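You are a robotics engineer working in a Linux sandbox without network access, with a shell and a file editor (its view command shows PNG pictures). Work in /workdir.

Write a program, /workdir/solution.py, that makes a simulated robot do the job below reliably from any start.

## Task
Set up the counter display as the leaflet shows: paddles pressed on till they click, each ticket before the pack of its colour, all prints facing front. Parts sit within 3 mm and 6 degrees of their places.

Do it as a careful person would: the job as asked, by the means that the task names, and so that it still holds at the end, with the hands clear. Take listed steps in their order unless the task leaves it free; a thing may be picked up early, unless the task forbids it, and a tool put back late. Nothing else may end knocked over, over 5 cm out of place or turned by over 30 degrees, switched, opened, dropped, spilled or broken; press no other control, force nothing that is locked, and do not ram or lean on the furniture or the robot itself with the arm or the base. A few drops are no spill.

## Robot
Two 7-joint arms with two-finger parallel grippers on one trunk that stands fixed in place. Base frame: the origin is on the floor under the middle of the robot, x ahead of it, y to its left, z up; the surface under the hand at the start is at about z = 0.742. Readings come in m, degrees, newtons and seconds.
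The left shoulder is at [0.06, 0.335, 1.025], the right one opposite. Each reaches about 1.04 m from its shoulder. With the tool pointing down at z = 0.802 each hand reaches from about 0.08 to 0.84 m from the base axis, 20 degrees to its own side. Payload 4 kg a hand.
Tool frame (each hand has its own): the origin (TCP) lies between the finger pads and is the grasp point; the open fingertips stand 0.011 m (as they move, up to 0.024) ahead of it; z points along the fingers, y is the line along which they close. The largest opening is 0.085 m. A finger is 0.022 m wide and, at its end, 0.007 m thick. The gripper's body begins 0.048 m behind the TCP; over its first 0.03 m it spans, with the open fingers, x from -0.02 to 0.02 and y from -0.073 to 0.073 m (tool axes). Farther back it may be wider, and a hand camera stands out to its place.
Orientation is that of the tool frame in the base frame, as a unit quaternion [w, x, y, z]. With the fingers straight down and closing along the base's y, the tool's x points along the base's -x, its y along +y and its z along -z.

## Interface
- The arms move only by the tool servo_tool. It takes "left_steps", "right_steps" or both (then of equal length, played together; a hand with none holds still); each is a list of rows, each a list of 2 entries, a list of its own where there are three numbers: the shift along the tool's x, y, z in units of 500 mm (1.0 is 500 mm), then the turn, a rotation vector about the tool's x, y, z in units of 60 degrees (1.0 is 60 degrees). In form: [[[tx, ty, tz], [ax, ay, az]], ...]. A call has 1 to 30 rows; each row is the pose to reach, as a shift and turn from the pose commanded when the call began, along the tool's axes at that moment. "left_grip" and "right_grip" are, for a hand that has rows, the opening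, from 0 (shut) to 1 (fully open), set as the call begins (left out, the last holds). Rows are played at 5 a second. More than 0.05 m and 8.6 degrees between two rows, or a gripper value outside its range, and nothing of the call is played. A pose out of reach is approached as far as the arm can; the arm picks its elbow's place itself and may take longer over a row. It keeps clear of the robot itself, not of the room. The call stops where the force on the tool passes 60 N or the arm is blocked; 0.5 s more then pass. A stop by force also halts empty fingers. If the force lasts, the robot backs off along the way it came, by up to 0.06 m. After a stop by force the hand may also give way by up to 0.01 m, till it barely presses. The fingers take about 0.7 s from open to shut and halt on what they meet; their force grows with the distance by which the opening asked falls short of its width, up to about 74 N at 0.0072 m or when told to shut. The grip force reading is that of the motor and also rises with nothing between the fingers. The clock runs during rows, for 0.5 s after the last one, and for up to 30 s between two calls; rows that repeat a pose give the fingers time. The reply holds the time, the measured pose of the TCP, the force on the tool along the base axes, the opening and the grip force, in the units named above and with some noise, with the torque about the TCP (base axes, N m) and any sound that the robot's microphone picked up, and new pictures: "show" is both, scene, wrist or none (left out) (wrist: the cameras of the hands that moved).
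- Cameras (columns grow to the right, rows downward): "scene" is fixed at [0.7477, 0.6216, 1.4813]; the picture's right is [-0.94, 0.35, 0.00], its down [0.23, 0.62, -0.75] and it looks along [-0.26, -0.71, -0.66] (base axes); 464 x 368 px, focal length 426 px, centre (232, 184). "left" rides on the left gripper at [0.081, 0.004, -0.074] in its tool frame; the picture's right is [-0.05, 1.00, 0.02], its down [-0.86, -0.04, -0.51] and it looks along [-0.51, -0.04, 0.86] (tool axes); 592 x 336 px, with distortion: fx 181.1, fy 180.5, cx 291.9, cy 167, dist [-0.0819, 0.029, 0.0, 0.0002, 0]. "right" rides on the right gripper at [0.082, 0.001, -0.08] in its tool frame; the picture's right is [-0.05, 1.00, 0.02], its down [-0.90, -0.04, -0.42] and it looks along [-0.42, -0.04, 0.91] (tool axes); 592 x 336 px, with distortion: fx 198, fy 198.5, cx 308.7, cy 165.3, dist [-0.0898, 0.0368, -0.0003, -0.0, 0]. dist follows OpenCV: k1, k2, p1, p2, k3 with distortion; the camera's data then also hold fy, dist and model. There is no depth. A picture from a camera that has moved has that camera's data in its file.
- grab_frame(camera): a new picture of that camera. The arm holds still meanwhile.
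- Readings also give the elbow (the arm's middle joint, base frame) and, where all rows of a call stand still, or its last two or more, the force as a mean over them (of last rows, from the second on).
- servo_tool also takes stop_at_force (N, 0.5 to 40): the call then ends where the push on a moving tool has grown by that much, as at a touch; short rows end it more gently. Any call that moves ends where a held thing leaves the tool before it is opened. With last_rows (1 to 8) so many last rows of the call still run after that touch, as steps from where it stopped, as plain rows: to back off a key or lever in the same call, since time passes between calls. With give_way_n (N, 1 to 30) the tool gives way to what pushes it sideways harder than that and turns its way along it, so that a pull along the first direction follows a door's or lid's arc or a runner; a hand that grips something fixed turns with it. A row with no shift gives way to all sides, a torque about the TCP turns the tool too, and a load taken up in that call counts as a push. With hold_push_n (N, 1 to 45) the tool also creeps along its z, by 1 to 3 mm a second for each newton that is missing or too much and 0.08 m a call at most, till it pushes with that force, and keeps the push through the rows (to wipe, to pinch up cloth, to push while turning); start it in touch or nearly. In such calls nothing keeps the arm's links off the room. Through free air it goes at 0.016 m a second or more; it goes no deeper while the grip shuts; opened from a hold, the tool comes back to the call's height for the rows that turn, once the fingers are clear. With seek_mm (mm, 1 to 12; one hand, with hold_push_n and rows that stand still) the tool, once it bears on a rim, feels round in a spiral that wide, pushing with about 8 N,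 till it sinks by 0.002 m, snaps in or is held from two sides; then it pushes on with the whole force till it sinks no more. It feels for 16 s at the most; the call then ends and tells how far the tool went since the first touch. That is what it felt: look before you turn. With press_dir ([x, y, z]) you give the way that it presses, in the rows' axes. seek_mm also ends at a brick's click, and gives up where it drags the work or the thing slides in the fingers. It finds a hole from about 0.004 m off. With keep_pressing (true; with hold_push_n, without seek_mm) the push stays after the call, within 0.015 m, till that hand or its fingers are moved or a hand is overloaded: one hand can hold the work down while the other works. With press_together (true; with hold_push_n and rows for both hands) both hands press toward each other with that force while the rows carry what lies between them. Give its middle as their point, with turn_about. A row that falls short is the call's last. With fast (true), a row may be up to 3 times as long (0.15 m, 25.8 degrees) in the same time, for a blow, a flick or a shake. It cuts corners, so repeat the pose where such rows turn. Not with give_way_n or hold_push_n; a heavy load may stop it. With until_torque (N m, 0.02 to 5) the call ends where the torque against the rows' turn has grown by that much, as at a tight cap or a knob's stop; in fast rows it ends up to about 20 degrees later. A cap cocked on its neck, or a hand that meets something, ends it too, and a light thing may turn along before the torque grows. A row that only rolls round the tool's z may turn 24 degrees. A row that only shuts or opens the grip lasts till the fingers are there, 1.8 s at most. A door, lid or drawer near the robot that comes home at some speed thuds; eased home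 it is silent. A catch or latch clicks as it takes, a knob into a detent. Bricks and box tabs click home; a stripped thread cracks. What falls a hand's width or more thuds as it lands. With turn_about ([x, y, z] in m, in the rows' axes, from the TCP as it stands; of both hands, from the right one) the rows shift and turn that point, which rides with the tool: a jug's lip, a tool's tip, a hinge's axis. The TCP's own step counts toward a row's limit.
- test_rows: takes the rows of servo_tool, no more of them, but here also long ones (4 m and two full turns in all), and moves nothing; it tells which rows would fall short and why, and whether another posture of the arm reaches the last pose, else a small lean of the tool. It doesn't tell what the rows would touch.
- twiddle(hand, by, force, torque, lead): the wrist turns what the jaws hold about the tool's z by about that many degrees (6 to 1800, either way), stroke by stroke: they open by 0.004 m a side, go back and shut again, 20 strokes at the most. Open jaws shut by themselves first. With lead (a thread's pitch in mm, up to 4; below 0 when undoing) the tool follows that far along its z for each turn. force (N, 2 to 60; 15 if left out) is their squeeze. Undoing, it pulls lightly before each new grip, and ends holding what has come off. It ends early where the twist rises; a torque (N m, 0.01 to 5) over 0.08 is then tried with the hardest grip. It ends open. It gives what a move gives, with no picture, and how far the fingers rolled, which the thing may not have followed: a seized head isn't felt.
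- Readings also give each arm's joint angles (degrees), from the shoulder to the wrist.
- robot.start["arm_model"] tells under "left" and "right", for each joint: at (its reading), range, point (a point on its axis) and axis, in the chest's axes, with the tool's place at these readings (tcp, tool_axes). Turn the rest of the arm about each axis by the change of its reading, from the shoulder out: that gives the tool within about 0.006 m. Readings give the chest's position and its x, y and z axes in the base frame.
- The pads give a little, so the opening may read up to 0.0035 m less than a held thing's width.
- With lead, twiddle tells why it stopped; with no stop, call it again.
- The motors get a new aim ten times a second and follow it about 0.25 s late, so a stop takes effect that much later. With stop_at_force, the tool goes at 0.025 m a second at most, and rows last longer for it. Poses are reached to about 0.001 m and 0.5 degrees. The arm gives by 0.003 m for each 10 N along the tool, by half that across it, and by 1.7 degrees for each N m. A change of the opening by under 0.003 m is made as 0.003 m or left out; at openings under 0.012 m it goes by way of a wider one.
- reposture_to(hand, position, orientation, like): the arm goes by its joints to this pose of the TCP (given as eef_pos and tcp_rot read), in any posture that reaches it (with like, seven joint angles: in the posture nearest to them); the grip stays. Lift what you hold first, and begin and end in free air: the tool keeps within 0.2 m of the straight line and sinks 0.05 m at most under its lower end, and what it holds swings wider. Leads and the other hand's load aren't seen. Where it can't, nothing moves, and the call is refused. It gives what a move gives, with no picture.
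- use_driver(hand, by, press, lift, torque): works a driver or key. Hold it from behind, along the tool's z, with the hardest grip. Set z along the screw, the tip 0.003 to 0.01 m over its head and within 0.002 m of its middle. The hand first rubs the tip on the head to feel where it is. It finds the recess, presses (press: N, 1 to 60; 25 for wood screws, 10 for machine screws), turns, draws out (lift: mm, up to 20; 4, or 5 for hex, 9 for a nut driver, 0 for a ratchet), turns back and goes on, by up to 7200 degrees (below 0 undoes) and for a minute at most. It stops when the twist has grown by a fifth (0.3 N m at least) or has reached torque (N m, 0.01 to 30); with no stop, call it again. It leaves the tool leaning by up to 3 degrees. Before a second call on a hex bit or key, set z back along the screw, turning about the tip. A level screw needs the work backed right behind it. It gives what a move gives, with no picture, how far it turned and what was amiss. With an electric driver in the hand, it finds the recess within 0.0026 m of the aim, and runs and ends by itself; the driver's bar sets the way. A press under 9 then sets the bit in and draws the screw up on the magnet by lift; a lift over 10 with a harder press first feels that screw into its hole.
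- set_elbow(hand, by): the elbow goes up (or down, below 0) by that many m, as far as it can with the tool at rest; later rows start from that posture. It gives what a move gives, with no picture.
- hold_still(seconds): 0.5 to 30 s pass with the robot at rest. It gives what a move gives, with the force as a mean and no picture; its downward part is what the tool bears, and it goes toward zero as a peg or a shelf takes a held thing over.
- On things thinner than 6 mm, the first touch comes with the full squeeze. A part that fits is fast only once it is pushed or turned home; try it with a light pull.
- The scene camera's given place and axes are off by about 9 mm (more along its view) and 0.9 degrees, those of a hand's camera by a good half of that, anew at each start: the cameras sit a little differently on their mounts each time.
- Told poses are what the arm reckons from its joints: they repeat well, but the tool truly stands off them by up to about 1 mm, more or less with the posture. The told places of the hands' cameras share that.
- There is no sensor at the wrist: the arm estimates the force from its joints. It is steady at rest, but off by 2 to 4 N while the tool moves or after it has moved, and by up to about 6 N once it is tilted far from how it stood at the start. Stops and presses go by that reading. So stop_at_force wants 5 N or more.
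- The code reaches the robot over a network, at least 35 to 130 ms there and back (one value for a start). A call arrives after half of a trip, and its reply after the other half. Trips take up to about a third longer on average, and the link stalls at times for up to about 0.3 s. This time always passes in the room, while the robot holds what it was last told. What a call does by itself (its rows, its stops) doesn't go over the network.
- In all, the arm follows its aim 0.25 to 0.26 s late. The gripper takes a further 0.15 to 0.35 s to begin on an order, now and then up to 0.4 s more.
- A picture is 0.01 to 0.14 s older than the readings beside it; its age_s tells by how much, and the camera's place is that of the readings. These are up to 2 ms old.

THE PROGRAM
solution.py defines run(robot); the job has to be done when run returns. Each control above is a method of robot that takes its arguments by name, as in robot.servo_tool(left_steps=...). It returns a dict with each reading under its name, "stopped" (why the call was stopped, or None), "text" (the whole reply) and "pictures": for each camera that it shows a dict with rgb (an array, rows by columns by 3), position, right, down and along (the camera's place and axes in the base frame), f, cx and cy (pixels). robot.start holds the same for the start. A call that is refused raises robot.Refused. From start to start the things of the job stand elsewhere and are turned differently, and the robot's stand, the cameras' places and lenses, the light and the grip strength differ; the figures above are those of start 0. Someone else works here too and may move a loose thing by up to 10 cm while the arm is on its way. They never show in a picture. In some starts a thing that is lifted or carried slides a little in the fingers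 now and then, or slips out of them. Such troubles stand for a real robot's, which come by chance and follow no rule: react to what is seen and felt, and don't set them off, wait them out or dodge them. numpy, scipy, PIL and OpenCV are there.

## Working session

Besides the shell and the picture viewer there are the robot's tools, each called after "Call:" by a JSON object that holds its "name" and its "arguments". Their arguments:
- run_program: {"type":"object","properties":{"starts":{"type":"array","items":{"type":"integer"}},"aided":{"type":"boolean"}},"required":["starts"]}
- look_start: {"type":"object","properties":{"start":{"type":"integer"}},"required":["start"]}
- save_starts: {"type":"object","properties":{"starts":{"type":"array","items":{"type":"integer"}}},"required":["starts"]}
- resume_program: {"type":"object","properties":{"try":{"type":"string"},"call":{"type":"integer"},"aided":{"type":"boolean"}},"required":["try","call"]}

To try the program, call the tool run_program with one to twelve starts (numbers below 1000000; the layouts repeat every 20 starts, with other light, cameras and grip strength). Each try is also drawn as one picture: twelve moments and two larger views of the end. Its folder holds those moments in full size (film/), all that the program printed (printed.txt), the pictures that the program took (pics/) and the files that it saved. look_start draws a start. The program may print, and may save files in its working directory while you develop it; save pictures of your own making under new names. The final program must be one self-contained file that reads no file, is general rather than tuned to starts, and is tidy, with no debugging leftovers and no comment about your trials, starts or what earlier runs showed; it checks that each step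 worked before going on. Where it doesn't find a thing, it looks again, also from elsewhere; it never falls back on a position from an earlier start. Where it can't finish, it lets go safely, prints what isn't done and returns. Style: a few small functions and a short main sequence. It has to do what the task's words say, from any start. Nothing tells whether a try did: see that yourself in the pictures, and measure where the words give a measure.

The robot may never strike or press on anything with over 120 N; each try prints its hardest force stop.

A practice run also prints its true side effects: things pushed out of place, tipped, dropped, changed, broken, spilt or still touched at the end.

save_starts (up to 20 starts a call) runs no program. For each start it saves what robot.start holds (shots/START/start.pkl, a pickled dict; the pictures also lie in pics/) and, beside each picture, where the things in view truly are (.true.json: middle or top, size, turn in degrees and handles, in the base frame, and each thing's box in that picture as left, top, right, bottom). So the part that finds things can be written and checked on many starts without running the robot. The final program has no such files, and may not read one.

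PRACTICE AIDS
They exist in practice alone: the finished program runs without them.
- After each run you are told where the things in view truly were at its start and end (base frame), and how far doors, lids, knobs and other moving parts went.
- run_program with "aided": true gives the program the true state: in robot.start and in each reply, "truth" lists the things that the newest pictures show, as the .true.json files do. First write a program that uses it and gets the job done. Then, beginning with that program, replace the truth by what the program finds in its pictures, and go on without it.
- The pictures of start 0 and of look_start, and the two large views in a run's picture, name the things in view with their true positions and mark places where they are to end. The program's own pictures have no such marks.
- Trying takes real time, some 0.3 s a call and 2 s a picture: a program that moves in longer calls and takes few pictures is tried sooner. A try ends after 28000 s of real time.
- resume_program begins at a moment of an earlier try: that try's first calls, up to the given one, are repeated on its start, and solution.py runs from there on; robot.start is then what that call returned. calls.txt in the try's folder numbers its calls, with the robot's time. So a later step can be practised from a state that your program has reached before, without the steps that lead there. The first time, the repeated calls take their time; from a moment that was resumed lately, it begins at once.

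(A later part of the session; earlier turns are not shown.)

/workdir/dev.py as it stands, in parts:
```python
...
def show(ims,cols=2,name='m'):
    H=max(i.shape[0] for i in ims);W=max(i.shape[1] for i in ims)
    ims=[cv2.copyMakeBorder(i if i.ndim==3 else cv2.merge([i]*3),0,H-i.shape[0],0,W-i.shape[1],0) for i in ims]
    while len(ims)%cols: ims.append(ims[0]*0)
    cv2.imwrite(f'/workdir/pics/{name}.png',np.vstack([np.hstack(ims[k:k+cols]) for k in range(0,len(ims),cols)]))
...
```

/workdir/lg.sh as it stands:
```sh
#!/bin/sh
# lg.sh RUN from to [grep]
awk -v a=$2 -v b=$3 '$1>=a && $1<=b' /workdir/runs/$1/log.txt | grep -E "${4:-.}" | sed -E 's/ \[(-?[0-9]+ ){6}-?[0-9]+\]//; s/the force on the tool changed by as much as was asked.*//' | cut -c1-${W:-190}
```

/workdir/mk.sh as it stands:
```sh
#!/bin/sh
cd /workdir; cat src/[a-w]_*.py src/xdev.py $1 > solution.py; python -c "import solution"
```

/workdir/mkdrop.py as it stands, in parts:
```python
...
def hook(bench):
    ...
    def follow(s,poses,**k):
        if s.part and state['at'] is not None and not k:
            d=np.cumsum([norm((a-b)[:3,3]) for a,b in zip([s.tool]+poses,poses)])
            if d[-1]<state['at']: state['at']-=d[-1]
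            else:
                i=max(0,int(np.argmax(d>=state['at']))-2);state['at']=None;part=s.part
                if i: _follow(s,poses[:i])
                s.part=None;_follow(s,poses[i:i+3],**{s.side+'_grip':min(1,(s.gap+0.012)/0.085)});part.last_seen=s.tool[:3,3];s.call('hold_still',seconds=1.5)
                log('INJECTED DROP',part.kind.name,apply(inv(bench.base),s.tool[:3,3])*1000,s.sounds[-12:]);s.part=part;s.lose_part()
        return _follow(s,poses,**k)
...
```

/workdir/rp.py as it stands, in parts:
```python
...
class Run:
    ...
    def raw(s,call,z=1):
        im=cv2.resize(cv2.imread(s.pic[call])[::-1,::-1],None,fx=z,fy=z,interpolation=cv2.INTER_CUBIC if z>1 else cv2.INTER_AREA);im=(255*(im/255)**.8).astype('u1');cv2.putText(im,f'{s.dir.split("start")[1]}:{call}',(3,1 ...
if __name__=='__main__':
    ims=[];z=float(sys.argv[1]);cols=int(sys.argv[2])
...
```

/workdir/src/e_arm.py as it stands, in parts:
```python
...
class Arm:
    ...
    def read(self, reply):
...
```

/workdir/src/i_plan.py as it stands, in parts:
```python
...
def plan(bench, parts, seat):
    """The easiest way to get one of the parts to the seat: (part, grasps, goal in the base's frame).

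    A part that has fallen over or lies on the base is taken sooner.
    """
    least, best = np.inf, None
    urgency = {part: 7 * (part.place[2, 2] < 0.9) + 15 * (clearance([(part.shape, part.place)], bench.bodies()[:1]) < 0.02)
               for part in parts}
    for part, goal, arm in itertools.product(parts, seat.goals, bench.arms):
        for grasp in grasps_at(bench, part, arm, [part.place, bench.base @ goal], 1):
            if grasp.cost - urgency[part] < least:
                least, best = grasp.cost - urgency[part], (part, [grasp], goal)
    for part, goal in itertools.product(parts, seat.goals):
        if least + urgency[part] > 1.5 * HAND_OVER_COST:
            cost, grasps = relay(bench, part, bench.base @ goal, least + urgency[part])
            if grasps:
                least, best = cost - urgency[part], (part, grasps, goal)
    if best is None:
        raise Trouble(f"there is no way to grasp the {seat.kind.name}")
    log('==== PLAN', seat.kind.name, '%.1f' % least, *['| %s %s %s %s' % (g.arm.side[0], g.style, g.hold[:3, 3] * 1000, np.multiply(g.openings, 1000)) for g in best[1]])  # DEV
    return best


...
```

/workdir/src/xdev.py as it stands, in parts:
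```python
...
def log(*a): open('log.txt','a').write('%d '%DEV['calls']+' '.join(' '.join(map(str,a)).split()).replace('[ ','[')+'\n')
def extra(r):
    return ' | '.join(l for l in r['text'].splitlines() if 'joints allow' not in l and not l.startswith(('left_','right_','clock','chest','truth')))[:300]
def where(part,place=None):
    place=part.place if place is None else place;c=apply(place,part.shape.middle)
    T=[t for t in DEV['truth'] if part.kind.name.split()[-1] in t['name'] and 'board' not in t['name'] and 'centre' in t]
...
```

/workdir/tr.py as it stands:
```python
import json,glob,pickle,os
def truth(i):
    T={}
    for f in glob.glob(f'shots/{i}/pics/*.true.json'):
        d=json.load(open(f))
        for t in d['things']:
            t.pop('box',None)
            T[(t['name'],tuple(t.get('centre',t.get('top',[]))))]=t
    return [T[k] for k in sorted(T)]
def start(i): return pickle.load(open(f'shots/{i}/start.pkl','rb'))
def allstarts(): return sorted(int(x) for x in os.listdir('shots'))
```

Call:
{"name": "run_program", "arguments": {"starts": [7,10,1,3,4,9,13,15], "aided": true}}

```text
start 7: the program ran to its end; ended at 1233 s after 697 calls; force stops 0; side effects: none; picture: runs/015_start7/film.png
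truly, at the start (base frame, m): divider middle [0.59, 0.391, 0.778], turned 99.0 degrees; divider middle [0.607, 0.337, 0.778], turned 102.0 degrees; divider middle [0.624, 0.285, 0.778], turned 100.0 degrees; divider middle [0.637, 0.239, 0.778], turned 111.0 degrees; cell pack middle [0.719, -0.347, 0.79], turned 145.0 degrees; orange ticket middle [0.631, -0.282, 0.773], turned 95.0 degrees; tea light pack middle [0.704, -0.274, 0.788], turned -36.0 degrees; green ticket middle [0.653, -0.342, 0.773], turned 105.0 degrees; night bulb pack middle [0.746, -0.441, 0.792], turned -148.0 degrees; blue ticket middle [0.669, -0.446, 0.773], turned 110.0 degrees; front fence middle [0.755, 0.308, 0.769], turned 102.0 degrees; header sign middle [0.826, -0.322, 0.827], turned -77.0 degrees; paddle middle [0.597, 0.183, 0.766], turned 85.0 degrees; paddle middle [0.647, 0.156, 0.766], turned -89.0 degrees; paddle middle [0.687, 0.222, 0.775], turned -165.0 degrees; divider board middle [0.664, 0.289, 0.753], turned -78.0 degrees
truly, at the end (base frame, m): divider middle [0.698, -0.05, 0.782], turned -67.0 degrees; divider middle [0.64, 0.086, 0.782], turned -67.0 degrees; divider middle [0.721, -0.105, 0.782], turned -67.0 degrees; divider middle [0.662, 0.031, 0.782], turned -67.0 degrees; cell pack middle [0.616, 0.044, 0.794], turned -67.0 degrees; orange ticket middle [0.569, 0.024, 0.776], turned -67.0 degrees; tea light pack middle [0.653, -0.021, 0.792], turned -66.0 degrees; green ticket middle [0.621, -0.231, 0.752], turned -121.0 degrees; night bulb pack middle [0.686, -0.089, 0.795], turned -65.0 degrees; blue ticket middle [0.571, -0.173, 0.746], turned -83.0 degrees; front fence middle [0.62, -0.035, 0.773], turned 113.0 degrees; header sign middle [0.826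, -0.322, 0.827], turned -77.0 degrees
Setback: the sign was not found
Setback: the paddle is not where it was
Setback: the blue pack is not in the hand
Setback: the green ticket is not in the hand
Setback: the blue ticket is not in the hand
The display is set up.

start 10: the program ran to its end; ended at 1301 s after 683 calls; force stops 0; side effects: none; picture: runs/015_start10/film.png
truly, at the start (base frame, m): divider middle [0.618, 0.252, 0.766], turned 103.0 degrees; divider middle [0.624, 0.231, 0.766], turned 99.0 degrees; divider middle [0.634, 0.192, 0.766], turned 109.0 degrees; divider middle [0.642, 0.124, 0.766], turned 100.0 degrees; cell pack middle [0.645, -0.435, 0.778], turned 29.0 degrees; orange ticket middle [0.538, -0.472, 0.76], turned 64.0 degrees; tea light pack middle [0.652, -0.379, 0.776], turned 36.0 degrees; green ticket middle [0.598, -0.363, 0.76], turned 78.0 degrees; night bulb pack middle [0.606, -0.529, 0.779], turned -31.0 degrees; blue ticket middle [0.549, -0.413, 0.76], turned -103.0 degrees; front fence middle [0.777, 0.188, 0.756], turned 103.0 degrees; header sign middle [0.753, -0.48, 0.815], turned -107.0 degrees; paddle middle [0.617, 0.045, 0.754], turned -114.0 degrees; paddle middle [0.673, 0.078, 0.763], turned -66.0 degrees; paddle middle [0.741, 0.075, 0.763], turned 141.0 degrees; goods board middle [0.659, -0.452, 0.749], turned -107.0 degrees
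truly, at the end (base frame, m): divider middle [0.662, -0.019, 0.769], turned -78.0 degrees; divider middle [0.675, -0.077, 0.769], turned -78.0 degrees; divider middle [0.694, -0.164, 0.769], turned -78.0 degrees; divider middle [0.707, -0.222, 0.769], turned -78.0 degrees; cell pack middle [0.63, -0.056, 0.782], turned -77.0 degrees; orange ticket middle [0.501, -0.227, 0.734], turned 151.0 degrees; tea light pack middle [0.638, -0.289, 0.767], turned 11.0 degrees; green ticket middle [0.604, -0.382, 0.761], turned 105.0 degrees; night bulb pack middle [0.676, -0.201, 0.783], turned -78.0 degrees; blue ticket middle [0.613, -0.213, 0.764], turned -78.0 degrees; front fence middle [0.62, -0.134, 0.76], turned 102.0 degrees; header sign middle [0.816, -0.302, 0.743], turned -59.0 degrees; paddle middle [0.689, -0.12, 0.767], turned -78.0 degrees
Setback: the green pack is not in the hand
Setback: the blue pack is not in the hand
Setback: the orange ticket is not in the hand
Setback: the green ticket is not in the hand
Setback: the sign is not in the hand
The display is set up.

start 1: the program ran to its end; ended at 1070 s after 630 calls; force stops 1, the hardest at 60 N; side effects: none; picture: runs/015_start1/film.png
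truly, at the start (base frame, m): divider middle [0.507, 0.211, 0.776], turned 106.0 degrees; divider middle [0.518, 0.192, 0.776], turned 107.0 degrees; divider middle [0.523, 0.144, 0.776], turned 107.0 degrees; divider middle [0.541, 0.118, 0.776], turned 108.0 degrees; cell pack middle [0.545, -0.488, 0.788], turned 109.0 degrees; orange ticket middle [0.437, -0.411, 0.77], turned 106.0 degrees; tea light pack middle [0.545, -0.398, 0.786], turned -85.0 degrees; green ticket middle [0.491, -0.564, 0.77], turned 105.0 degrees; night bulb pack middle [0.579, -0.568, 0.789], turned 34.0 degrees; blue ticket middle [0.447, -0.481, 0.77], turned 109.0 degrees; front fence middle [0.668, 0.178, 0.766], turned 108.0 degrees; header sign middle [0.657, -0.455, 0.825], turned -79.0 degrees; paddle middle [0.52, 0.053, 0.773], turned -46.0 degrees; paddle middle [0.544, 0.024, 0.764], turned -35.0 degrees; paddle middle [0.624, 0.07, 0.773], turned -75.0 degrees; divider board middle [0.58, 0.15, 0.751], turned -72.0 degrees
truly, at the end (base frame, m): divider middle [0.567, -0.063, 0.779], turned -76.0 degrees; divider middle [0.58, -0.12, 0.779], turned -76.0 degrees; divider middle [0.615, -0.264, 0.779], turned -76.0 degrees; divider middle [0.602, -0.206, 0.779], turned -76.0 degrees; cell pack middle [0.535, -0.101, 0.791], turned -76.0 degrees; orange ticket middle [0.487, -0.113, 0.774], turned -76.0 degrees; tea light pack middle [0.563, -0.171, 0.787], turned -76.0 degrees; green ticket middle [0.504, -0.185, 0.774], turned -76.0 degrees; night bulb pack middle [0.612, -0.317, 0.774], turned 120.0 degrees; blue ticket middle [0.504, -0.301, 0.75], turned -29.0 degrees; front fence middle [0.527, -0.179, 0.77], turned 104.0 degrees; header sign middle [0.665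, -0.145, 0.828], turned -76.0 degrees; paddle middle [0.619, -0.154, 0.777], turned -85.0 degrees; paddle middle [0.621, -0.232, 0.777], turned -76.0 degrees; goods board middle [0.563, -0.473, 0.759], turned -79.0 degrees
Setback: the green pack is not in the hand
Setback: the blue pack is not in the hand
Setback: the blue ticket is not in the hand
Setback: the sign is not in the hand
The display is set up.

start 3: the program ran to its end; ended at 1588 s after 923 calls; force stops 12, the hardest at 71 N; side effects: display bulb ticket on the floor; picture: runs/015_start3/film.png
truly, at the start (base frame, m): divider middle [0.64, 0.354, 0.77], turned 75.0 degrees; divider middle [0.628, 0.302, 0.77], turned 80.0 degrees; divider middle [0.616, 0.245, 0.77], turned 75.0 degrees; divider middle [0.613, 0.213, 0.77], turned 79.0 degrees; cell pack middle [0.563, -0.386, 0.782], turned -55.0 degrees; orange ticket middle [0.49, -0.295, 0.765], turned 86.0 degrees; tea light pack middle [0.564, -0.297, 0.781], turned -130.0 degrees; green ticket middle [0.477, -0.44, 0.765], turned 72.0 degrees; night bulb pack middle [0.56, -0.481, 0.784], turned 2.0 degrees; blue ticket middle [0.477, -0.352, 0.765], turned 63.0 degrees; front fence middle [0.756, 0.219, 0.761], turned 80.0 degrees; header sign middle [0.676, -0.411, 0.82], turned -103.0 degrees; paddle middle [0.552, 0.179, 0.758], turned -80.0 degrees; paddle middle [0.621, 0.138, 0.767], turned -26.0 degrees; paddle middle [0.678, 0.172, 0.767], turned -63.0 degrees; goods board middle [0.582, -0.388, 0.753], turned -103.0 degrees
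truly, at the end (base frame, m): divider middle [0.638, -0.108, 0.774], turned -117.0 degrees; divider middle [0.611, -0.161, 0.774], turned -117.0 degrees; divider middle [0.679, -0.027, 0.774], turned -118.0 degrees; divider middle [0.708, 0.026, 0.774], turned -117.0 degrees; cell pack middle [0.514, -0.088, 0.761], turned -98.0 degrees; orange ticket middle [0.602, -0.12, 0.749], turned -121.0 degrees; tea light pack middle [0.529, -0.199, 0.759], turned -136.0 degrees; green ticket middle [0.579, -0.025, 0.768], turned -117.0 degrees; night bulb pack middle [0.539, -0.328, 0.771], turned 134.0 degrees; front fence middle [0.6, -0.037, 0.765], turned -117.0 degrees; header sign middle [0.728, -0.103, 0.824], turned -117.0 degrees; paddle middle [0.635, -0.14, 0.771], turned -117.0 degrees; paddle middle [0.681, 0.006, 0.771], turned -117.0 degrees; paddle middle [0.663, -0.07, 0.771], turned -118.0 degrees; goods board middle [0.582, -0.388, 0.753], turned -104.0 degrees
Setback: the orange pack is not in the hand
Setback: the green pack is not in the hand
Setback: the blue pack is not in the hand
Setback: the orange ticket is not in the hand
Setback: the green ticket is not in the hand
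Setback: the blue ticket does not go into its place
Setback: the blue ticket is not in the hand
Setback: the sign is not in the hand
The display is set up.

start 4: the program ran to its end; ended at 808 s after 502 calls; force stops 0; side effects: none; picture: runs/015_start4/film.png
truly, at the start (base frame, m): divider middle [0.492, 0.452, 0.768], turned 96.0 degrees; divider middle [0.488, 0.386, 0.768], turned 95.0 degrees; divider middle [0.517, 0.344, 0.768], turned 95.0 degrees; divider middle [0.502, 0.318, 0.768], turned 95.0 degrees; cell pack middle [0.672, -0.265, 0.781], turned -106.0 degrees; orange ticket middle [0.546, -0.217, 0.762], turned 95.0 degrees; tea light pack middle [0.633, -0.197, 0.779], turned -168.0 degrees; green ticket middle [0.551, -0.288, 0.762], turned 85.0 degrees; night bulb pack middle [0.672, -0.337, 0.783], turned 19.0 degrees; blue ticket middle [0.586, -0.348, 0.762], turned 87.0 degrees; front fence middle [0.66, 0.339, 0.759], turned 93.0 degrees; header sign middle [0.77, -0.252, 0.82], turned -84.0 degrees; paddle middle [0.458, 0.234, 0.765], turned -106.0 degrees; paddle middle [0.539, 0.242, 0.765], turned -154.0 degrees; paddle middle [0.598, 0.23, 0.756], turned -85.0 degrees; divider board middle [0.549, 0.343, 0.742], turned -85.0 degrees
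truly, at the end (base frame, m): divider middle [0.634, 0.303, 0.751], turned 6.0 degrees; divider middle [0.487, 0.388, 0.753], turned -90.0 degrees; divider middle [0.519, 0.313, 0.768], turned 96.0 degrees; divider middle [0.504, 0.299, 0.768], turned 96.0 degrees; cell pack middle [0.672, -0.265, 0.781], turned -106.0 degrees; orange ticket middle [0.546, -0.217, 0.762], turned 95.0 degrees; tea light pack middle [0.633, -0.197, 0.779], turned -168.0 degrees; green ticket middle [0.551, -0.288, 0.762], turned 85.0 degrees; night bulb pack middle [0.672, -0.337, 0.783], turned 19.0 degrees; blue ticket middle [0.586, -0.348, 0.762], turned 87.0 degrees; front fence middle [0.691, 0.331, 0.739], turned 96.0 degrees; header sign middle [0.77, -0.252, 0.82], turned -84.0 degrees; paddle middle [0.46, 0.217, 0.765], turned -105.0 degrees; paddle middle [0.542, 0.227, 0.765], turned -153.0 degrees; paddle middle [0.601, 0.216, 0.756], turned -84.0 degrees; divider board middle [0.55, 0.328, 0.742], turned -84.0 degrees
Setback: the divider is not in the hand
Setback: the fingers did not get hold of the divider
Setback: the fingers did not get hold of the divider
Setback: the fingers did not get hold of the divider
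Setback: the fingers did not get hold of the divider
Setback: the fingers did not get hold of the divider
Setback: the fingers did not get hold of the divider
Setback: the fingers did not get hold of the divider
Setback: the fingers did not get hold of the divider
Setback: the fingers did not get hold of the divider
Setback: the fingers did not get hold of the divider
Setback: the fingers did not get hold of the divider
Setback: the fingers did not get hold of the divider
Setback: the fingers did not get hold of the divider
Setback: the fingers did not get hold of the divider
Setback: the fingers did not get hold of the divider
Not done: divider, paddle, paddle, paddle, orange pack, green pack, blue pack, orange ticket, green ticket, blue ticket, sign

start 9: the program ran to its end; ended at 1270 s after 743 calls; force stops 0; side effects: none; picture: runs/015_start9/film.png
truly, at the start (base frame, m): divider middle [0.527, 0.346, 0.778], turned 63.0 degrees; divider middle [0.507, 0.289, 0.778], turned 62.0 degrees; divider middle [0.492, 0.277, 0.778], turned 63.0 degrees; divider middle [0.468, 0.264, 0.778], turned 56.0 degrees; cell pack middle [0.396, -0.358, 0.79], turned -180.0 degrees; orange ticket middle [0.337, -0.48, 0.772], turned 107.0 degrees; tea light pack middle [0.377, -0.273, 0.788], turned 18.0 degrees; green ticket middle [0.356, -0.391, 0.772], turned 106.0 degrees; night bulb pack middle [0.449, -0.442, 0.791], turned 65.0 degrees; blue ticket middle [0.305, -0.34, 0.772], turned 109.0 degrees; front fence middle [0.607, 0.197, 0.769], turned 63.0 degrees; header sign middle [0.519, -0.349, 0.827], turned -77.0 degrees; paddle middle [0.396, 0.199, 0.775], turned 156.0 degrees; paddle middle [0.459, 0.203, 0.775], turned -135.0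 degrees; paddle middle [0.516, 0.162, 0.775], turned 121.0 degrees; divider board middle [0.525, 0.238, 0.753], turned -117.0 degrees
truly, at the end (base frame, m): divider middle [0.479, -0.17, 0.782], turned -98.0 degrees; divider middle [0.509, 0.035, 0.782], turned -98.0 degrees; divider middle [0.5, -0.024, 0.782], turned -98.0 degrees; divider middle [0.487, -0.111, 0.782], turned -98.0 degrees; cell pack middle [0.466, 0.011, 0.794], turned -98.0 degrees; orange ticket middle [0.435, 0.013, 0.77], turned -96.0 degrees; tea light pack middle [0.398, -0.218, 0.785], turned 78.0 degrees; green ticket middle [0.355, -0.391, 0.773], turned 106.0 degrees; night bulb pack middle [0.457, -0.136, 0.795], turned -98.0 degrees; blue ticket middle [0.305, -0.34, 0.772], turned 109.0 degrees; front fence middle [0.591, 0.151, 0.763], turned 102.0 degrees; header sign middle [0.519, -0.349, 0.827], turned -77.0 degrees; paddle middle [0.44, 0.168, 0.767], turned -127.0 degrees; paddle middle [0.374, -0.059, 0.76], turned 152.0 degrees; goods board middle [0.427, -0.371, 0.761], turned -77.0 degrees; divider board middle [0.525, 0.238, 0.753], turned -117.0 degrees
Setback: the paddle is not in the hand
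Setback: the fingers did not get hold of the paddle
Setback: the paddle is not in the hand
Setback: the fence is not in the hand
Setback: the green pack is not in the hand
Setback: the orange ticket is not in the hand
Setback: the left hand has no free way
Setback: the left hand has no free way
Setback: the left hand has no free way
Setback: the left hand has no free way
Setback: the left hand has no free way
Setback: the left hand has no free way
Setback: the left hand has no free way
Setback: the left hand has no free way
Setback: the left hand has no free way
Setback: the left hand has no free way
Not done: green ticket, blue ticket, sign

start 13: the program ran to its end; ended at 3099 s after 1926 calls; force stops 0; side effects: none; picture: runs/015_start13/film.png
truly, at the start (base frame, m): divider middle [0.459, 0.352, 0.78], turned 111.0 degrees; divider middle [0.473, 0.315, 0.78], turned -69.0 degrees; divider middle [0.487, 0.278, 0.78], turned -69.0 degrees; divider middle [0.501, 0.241, 0.78], turned -69.0 degrees; cell pack middle [0.655, -0.317, 0.792], turned 86.0 degrees; orange ticket middle [0.585, -0.4, 0.774], turned 73.0 degrees; tea light pack middle [0.666, -0.236, 0.79], turned -107.0 degrees; green ticket middle [0.564, -0.244, 0.774], turned 98.0 degrees; night bulb pack middle [0.662, -0.413, 0.794], turned 51.0 degrees; blue ticket middle [0.591, -0.313, 0.774], turned 98.0 degrees; front fence middle [0.627, 0.309, 0.771], turned 111.0 degrees; header sign middle [0.77, -0.324, 0.83], turned -92.0 degrees; paddle middle [0.472, 0.173, 0.777], turned 102.0 degrees; paddle middle [0.537, 0.171, 0.777], turned -87.0 degrees; paddle middle [0.569, 0.213, 0.777], turned 92.0 degrees; divider board middle [0.539, 0.276, 0.755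], turned -69.0 degrees
truly, at the end (base frame, m): divider middle [0.623, -0.056, 0.784], turned -77.0 degrees; divider middle [0.648, 0.074, 0.783], turned 17.0 degrees; divider middle [0.588, 0.021, 0.769], turned -167.0 degrees; divider middle [0.636, -0.114, 0.784], turned -76.0 degrees; cell pack middle [0.491, -0.104, 0.772], turned -109.0 degrees; orange ticket middle [0.506, 0.042, 0.778], turned -77.0 degrees; tea light pack middle [0.588, -0.026, 0.812], turned -13.0 degrees; green ticket middle [0.486, -0.168, 0.747], turned -77.0 degrees; night bulb pack middle [0.698, -0.322, 0.779], turned -79.0 degrees; blue ticket middle [0.541, -0.105, 0.778], turned -77.0 degrees; front fence middle [0.558, 0.138, 0.757], turned 6.0 degrees; header sign middle [0.686, -0.002, 0.855], turned -73.0 degrees; paddle middle [0.642, -0.081, 0.781], turned -77.0 degrees; paddle middle [0.483, -0.229, 0.761], turned 33.0 degrees; divider board middle [0.539, 0.276, 0.755], turned -69.0 degrees
Setback: the divider is not in the hand
Setback: the divider is not in the hand
Setback: the paddle is not in the hand
Setback: the paddle does not go into its place
Setback: the paddle is not in the hand
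Setback: the fingers did not get hold of the paddle
Setback: the fence is not in the hand
Setback: the orange pack does not go into its place
Setback: the orange pack does not go into its place
Setback: the orange pack does not go into its place
Setback: the orange pack is not in the hand
Setback: the green pack does not go into its place
Setback: the green pack does not go into its place
Setback: the blue pack is not in the hand
Setback: the green ticket is not in the hand
Setback: the sign does not go into its place
Not done: sign

start 15: the program ran to its end; ended at 607 s after 353 calls; force stops 0; side effects: display paddle1 on the floor; picture: runs/015_start15/film.png
truly, at the start (base frame, m): divider middle [0.519, 0.277, 0.765], turned 116.0 degrees; divider middle [0.534, 0.238, 0.765], turned 110.0 degrees; divider middle [0.543, 0.214, 0.765], turned 112.0 degrees; divider middle [0.557, 0.161, 0.765], turned 107.0 degrees; cell pack middle [0.66, -0.392, 0.777], turned 180.0 degrees; orange ticket middle [0.589, -0.515, 0.759], turned 114.0 degrees; tea light pack middle [0.64, -0.332, 0.775], turned -22.0 degrees; green ticket middle [0.545, -0.394, 0.759], turned 109.0 degrees; night bulb pack middle [0.684, -0.508, 0.779], turned -15.0 degrees; blue ticket middle [0.563, -0.451, 0.759], turned 101.0 degrees; front fence middle [0.685, 0.248, 0.755], turned 112.0 degrees; header sign middle [0.765, -0.362, 0.816], turned -66.0 degrees; paddle middle [0.523, 0.1, 0.762], turned -153.0 degrees; paddle middle [0.574, 0.111, 0.762], turned -149.0 degrees; paddle middle [0.65, 0.138, 0.752], turned 95.0 degrees; divider board middle [0.595, 0.213, 0.739], turned -68.0 degrees
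truly, at the end (base frame, m): divider middle [0.642, -0.133, 0.769], turned -62.0 degrees; divider middle [0.571, 0.004, 0.769], turned -63.0 degrees; divider middle [0.6, -0.05, 0.769], turned -62.0 degrees; divider middle [0.671, -0.187, 0.769], turned -63.0 degrees; cell pack middle [0.66, -0.392, 0.777], turned 180.0 degrees; orange ticket middle [0.589, -0.515, 0.759], turned 114.0 degrees; tea light pack middle [0.64, -0.332, 0.775], turned -22.0 degrees; green ticket middle [0.545, -0.394, 0.759], turned 109.0 degrees; night bulb pack middle [0.684, -0.508, 0.779], turned -15.0 degrees; blue ticket middle [0.563, -0.451, 0.759], turned 101.0 degrees; front fence middle [0.685, 0.248, 0.755], turned 112.0 degrees; header sign middle [0.765, -0.362, 0.816], turned -66.0 degrees; paddle middle [-0.009, 0.317, 0.004], turned 57.0 degrees; paddle middle [0.577, -0.029, 0.756], turned -83.0 degrees; paddle middle [0.668, -0.154, 0.766], turned -62.0 degrees
Setback: the divider is not in the hand
Setback: the paddle is not in the hand
Setback: the paddle is not in the hand
Setback: there is no way to grasp the paddle
Setback: there is no way to grasp the paddle
Setback: there is no way to grasp the paddle
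Setback: there is no way to grasp the paddle
Setback: there is no way to grasp the paddle
Setback: there is no way to grasp the paddle
Setback: there is no way to grasp the paddle
Setback: there is no way to grasp the paddle
Setback: there is no way to grasp the paddle
Setback: there is no way to grasp the paddle
Setback: there is no way to grasp the paddle
Setback: there is no way to grasp the paddle
Setback: there is no way to grasp the paddle
Not done: paddle, fence, orange pack, green pack, blue pack, orange ticket, green ticket, blue ticket, sign
```

```bash
cd /workdir
for s in 7 10 1 3 4 9 13 15; do echo "== $s: picks $(grep -c pregrasp runs/015_start$s/log.txt)"; W=110 ./lg.sh 015_start$s 0 9999 'SLIP|BASE MOVED|INJ|crack|ABAN| \| . .* \| ' | sed 's/INJECTED DROP/INJ/; s/==== PLAN//' | tr '\n' ';'; echo; done
```

```text
== 7: picks 15
98 ABANDON sign;132  divider 8.2 | l ('y', (48, 0, 44), 15, 180) [46.7 0. 49.7] [23.7] | r ('y', (-22, 0, 35), -30, 0;282  paddle 0.4 | l ('y', (0, 14, 6), 90, 0) [13.8 12.9 5.5] [49.5] | r ('y', (0, 0, 36), 0, 0) [-0. ;335  paddle -0.1 | l ('y', (0, 14, 6), 90, 180) [13.8 12.9 5.5] [49.5] | r ('y', (0, 0, 36), 0, 180) ;364  paddle -0.1 | l ('y', (0, 14, 6), 90, 180) [13.8 12.9 5.5] [49.5] | r ('y', (0, 0, 36), 0, 180) ;582 INJ blue pack [74.1 -21.1 129.2];602 ABANDON blue pack;650 INJ green ticket [220.9 -132.2 159.7] thud;667 ABANDON green ticket;679 INJ blue ticket [116.1 -96.5 151.3] thud;695 ABANDON blue ticket;
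== 10: picks 15
112  divider 8.0 | r ('y', (48, 0, 44), 15, 180) [47.2 0. 50.1] [23.7] | l ('y', (-22, 0, 35), -30, 0;229  paddle 0.7 | l ('y', (0, 14, 6), 75, 180) [13.3 13.1 9.2] [49.8] | r ('y', (0, 0, 36), -15, 0) [;340  paddle 15.4 | l ('y', (0, 0, 36), 30, 180) [7.2 0. 46. ] [23.7] | r ('x', (0, 14, 6), 90, 180) [;503 INJ green pack [180. -67.9 186.9] thud;520 ABANDON green pack;538 INJ blue pack [75.3 -21.2 136.4];559 ABANDON blue pack;572 INJ orange ticket [-61.3 -91. 161. ] thud;588 ABANDON orange ticket;602 INJ green ticket [193.4 -127.7 152.2] thud;619 ABANDON green ticket;664 INJ sign [174.8 41.7 178.6] thud;681 ABANDON sign;
== 1: picks 15
289  paddle -0.1 | l ('y', (0, 14, 6), 90, 0) [13.8 13. 5.6] [49.7] | r ('y', (0, 0, 36), 0, 0) [-0. ;435 INJ green pack [-1.1 -25.5 161.2] thud;451 ABANDON green pack;463 INJ blue pack [203. -54. 252.4] thud;483 ABANDON blue pack;582 INJ blue ticket [115.8 -111.6 152.2] thud;599 ABANDON blue ticket;611 INJ sign [0.5 80.7 199.1];
== 3: picks 18
209  paddle 0.1 | l ('y', (0, 14, 6), 90, 180) [13.7 13.1 5.6] [50.1] | r ('y', (0, 0, 36), 0, 180) [;414 INJ orange pack [49.8 -3.7 190.9];430 ABANDON orange pack;441 INJ green pack [140.7 3.8 186.6] thud;457 ABANDON green pack;469 INJ blue pack [216.5 30.9 188.5] thud;486 ABANDON blue pack;498 INJ orange ticket [49.2 -70.5 152.5];515 ABANDON orange ticket;526 INJ green ticket [413.6 13. 152.4];842 INJ blue ticket [74.9 -87. 106.9];862 ABANDON blue ticket;873 INJ sign [302.1 174.6 257.6];
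== 4: picks 16
100 INJ divider [-279. -7.3 149.1];119 ABANDON divider;119 ABANDON divider;119 ABANDON divider;119 ABANDON fence;
== 9: picks 14
233 INJ paddle [-239. 3.6 152.7];249  paddle 0.1 | l ('y', (0, 14, 6), 90, 180) [13.8 12.9 5.5] [49.5] | r ('y', (0, 0, 36), 0, 0) [-0;307 ABANDON paddle;318 INJ paddle [-155.8 -52.1 153.2] thud;337 ABANDON paddle;397 INJ fence [-201.7 38.9 150.4];413 ABANDON fence;459 INJ green pack [156.3 -64.7 172.5] thud;479 ABANDON green pack;524 SLIP orange ticket gap 0.0 thud;544 ABANDON orange ticket;
== 13: picks 22
132 INJ divider [5.3 -2.8 151.5] thud;152 ABANDON divider;166 INJ divider [-190.1 -32.3 151.1] thud;183 ABANDON divider;229 INJ paddle [-171.1 -64.1 153.8] thud;249  paddle -6.7 | r ('y', (0, 0, 36), 90, 0) [25.9 0. 34. ] [23.8] | l ('y', (0, 14, 6), -90, 180) [;576 INJ paddle [-56.4 -57.8 153.2] thud;592  paddle -0.1 | l ('y', (0, 14, 6), -90, 0) [-13.7 13.2 5.7] [50.3] | r ('y', (0, 0, 36), 0, 180) ;644 ABANDON paddle;658 INJ fence [-89.4 -16.8 152. ];674 ABANDON fence;1195 INJ orange pack [-44.2 -64. 172.9] thud;1211 ABANDON orange pack;1262 SLIP green pack gap 37.5;1344 SLIP green pack gap 37.5;1433 SLIP green pack gap 36.7;1641 ABANDON green pack;1653 INJ blue pack [349.2 -36.7 189.6] thud;1670 ABANDON blue pack;1714 INJ green ticket [136.2 -92.3 152.7] thud;1731 ABANDON green ticket;
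== 15: picks 8
186 INJ divider [-332.1 77.9 151.3];230  paddle -0.0 | l ('y', (0, 14, 6), 90, 180) [13.7 13.5 5.8] [50.8] | r ('y', (0, 0, 36), 0, 180) ;307 INJ paddle [-95.4 -0.2 153.7] thud;323 ABANDON paddle;335 INJ paddle [-18.6 2.2 153.3];
```

```bash
cd /workdir && W=150 ./lg.sh 015_start4 99 135 | grep -v -E '^1(0[4-9]|1[0-8]) ' | head -36; echo; W=170 ./lg.sh 015_start1 606 630 'force|INJ|found|60\.'|head -5;  W=150 ./lg.sh 015_start7 0 370 'sign|pregrasp|TROUBLE' | tail -12;  W=150 ./lg.sh 015_start9 249 300 'pregrasp|held|TROUBLE|gap 2[89]|stopped'|tail -8
```

```text
99 l 3 t 200.3 [544. 311.7 893. ] e [0.8 -0.1 0.2] 0.1 F [-1. 2.3 1.6] gap 16.0 0.1
100 INJECTED DROP divider [-279. -7.3 149.1]
100 TROUBLE the divider is not in the hand
100 SURVEY
101 l 1 t 204.5 [543.7 311.9 893.1] e [0. 0. 0.] 0.0 F [-0.9 2.3 1.8] gap 85.0 0.0
102 l 18 t 208.8 [498.7 337.2 981.5] e [-0.5 1.1 -0.3] 0.2 F [-0.2 3.1 1.4] gap 85.0 0.0
103 l 2 t 209.8 [498.7 336.3 998.1] e [0. -0.9 0.5] 0.0 F [-1.2 2.3 0.9] gap 85.0 0.0
103 REPOSTURE left [-24.1 12.7 -27.8 105.1 8.6 49. 173. ] [-56.6 31.1 -84. 105.5 42.4 61.9 139.7]
119 confirm divider False 0.07 TRUE-this [-2.2 16. -15.2] yaw 176 tilt 90
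119 confirm divider False 0.16 TRUE-this [0.2 -0.8 0.1] yaw -1 tilt 9
119 confirm divider False 0.11 TRUE-this [1.8 -13.6 -3.9] yaw -4 tilt 37
119 confirm paddle False 0.76 TRUE-this [-0.5 -1.1 -0.2] yaw 0 tilt 0
119 confirm paddle False 0.77 TRUE-this [-0.3 -0.7 0. ] yaw 178 tilt 90
119 confirm paddle False 0.84 TRUE-this [0.1 -0.8 -0.3] yaw -0 tilt 0
119 confirm fence False 0.11 TRUE-this [24.8 0.7 -17.1] yaw 2 tilt 107
119 NOT found fence 0.00
119 found divider 0.89 sure True TRUE-this [-0.4 2.5 0.1] yaw -1 tilt 9
119 NOT found divider 0.24
119 NOT found divider 0.24
119 NOT found divider 0.24
119 SURVEYED
119 ABANDON divider
119 ABANDON divider
119 ABANDON divider
119 ABANDON fence
119 ==== PLAN divider 0.8 | l ('y', (-22, 0, 35), 0, 0) [-21.6 0. 43.7] [23.9 23.9]
120 l 1 t 237.1 [560.1 359.1 981.4] e [0. -0.1 0.3] 0.2 F [-0.5 2.1 2.7] gap 24.4 0.1
121 l 12 t 240.1 [525.3 313.2 873.4] e [0.5 -0. -0.2] 0.4 F [-1.6 1.2 1.9] gap 24.4 0.1
122 l 3 t 241.3 [524.7 313.7 839.5] e [-0.1 0.5 0.3] 0.2 F [-0.9 0.8 2.9] gap 24.4 0.0
123 pregrasp 0.86 [0.4 0.3 0. ] [0.2 -0. 0.2] TRUE-this [0.1 2.7 0. ] yaw -1 tilt 9
124 l 2 t 242.5 [524.2 313. 824.3] e [-0.2 -0.6 0.1] 0.3 F [-1.9 1.9 1.8] gap 24.4 0.1
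125 l 10 t 245.0 [524.8 316.1 793.4] e [0.4 1.8 9.2] 0.3 F [-1.2 3.8 2.3] gap 24.4 1.4 stopped in row 9 (left hand): 
126 l 1 t 250.6 [525. 318.3 799. ] e [0.2 2.2 5.6] 0.8 F [-1.7 7.6 10.6] gap 9.2 51.5
127 l 1 t 252.7 [524.8 318.7 799.3] e [-0.2 0.4 0.3] 0.2 F [-1. 1.3 1.1] gap 24.8 0.0
128 l 4 t 254.1 [524.5 313.2 849.4] e [-0.3 -3.6 -4.9] 1.0 F [-0.9 0.2 1.1] gap 24.8 0.0
128 TROUBLE the fingers did not get hold of the divider

611 INJECTED DROP sign [0.5 80.7 199.1]
626 r 9 t 1060.2 [637. -232.4 973.2] e [0. -0.3 -0.2] 0.4 F [0.6 -0.4 -1. ] gap 85.0 0.0 stops so far: 1, the hardest at 60 N
628 found sign 0.56 sure True TRUE-this [-1. -0.9 2.2] yaw 1 tilt 0
83 NOT found sign 0.54
98 NOT found sign 0.53
98 ABANDON sign
132 TROUBLE the sign was not found
137 pregrasp 0.85 [0.3 -0.1 0. ] [0.1 0. -0.1] TRUE-this [1. 0.2 -0.1] yaw 0 tilt 0
190 pregrasp 0.87 [-0.1 -0.4 -0. ] [-0.3 -0. -0. ] TRUE-this [-0.3 -0.2 -0.3] yaw -0 tilt 0
222 pregrasp 0.80 [-0.3 0.1 0. ] [-0.4 0. -0.1] TRUE-this [-0.3 0.1 -0.2] yaw 1 tilt 0
255 pregrasp 0.89 [0.1 0. -0. ] [-0.2 0. -0.1] TRUE-this [0.2 0.6 -0.1] yaw 1 tilt 0
290 pregrasp 0.88 [-1. 0. -0.1] [-0.3 -0. 0.7] TRUE-this [0.7 -0.1 0.8] yaw 75 tilt 90
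346 pregrasp 0.00 [-0.1 -0.1 0. ] [-0. -0. -0.1] TRUE-this [37.7 20.2 0.5] yaw 121 tilt 90
346 TROUBLE the paddle is not where it was
369 pregrasp 0.83 [0.3 -0.1 0.2] [0.2 0. 0.7] TRUE-this [0.2 0.6 -0.4] yaw 138 tilt 90
254 pregrasp 0.45 [-0.4 -0.5 -0.1] [0.1 -0. -0.5] TRUE-this [0.6 -0.8 -1.8] yaw 2 tilt 90
267 held 0.43 like 1.00 slid [1. 1.3] 1.5 TRUE-this [-0.9 -1.2 -0.3] yaw -54 tilt 58
270 held 0.34 like 1.00 slid [-0.9 1.1] 0.5 TRUE-this [0.2 0. -0.7] yaw -53 tilt 58
272 r 10 t 464.8 [383.1 -77.9 918.4] e [4.9 -9.4 5.6] 0.1 F [-0.6 1.5 0.1] gap 24.5 0.1 stopped in row 9 (right hand): 
275 TROUBLE the fingers did not get hold of the paddle
```

```bash
cd /workdir && cat > t10.py <<'E'
from rp import *
import re
def surveys(name):
    L=open(f'runs/{name}/log.txt').read().splitlines();a=[int(l.split()[0]) for l in L if l.endswith(' SURVEY')];b=[int(l.split()[0]) for l in L if l.endswith('SURVEYED')];return list(zip(a,b))
if __name__=='__main__':
    ims=[]
    for s,call in [a.split(':') for a in sys.argv[2:]]:
        R=Run(sys.argv[1]+'_start'+s);lo,hi=[x for x in surveys(sys.argv[1]+'_start'+s) if x[1]>=int(call)][0];c=[c for c in R.rec if lo<c<=hi];ims.append(R.raw(c[0],1)[20:320,110:480][::-1,::-1].copy());cv2.putText(ims[-1],f'{s}:{call}',(3,14),0,.5,(0,255,255),1)
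    show(ims,4)
E
python t10.py 015 4:119 9:307 9:413 9:544 13:183 13:674 15:340 3:515 10:619 10:681 1:483 7:695
```

```text
(no output)
```

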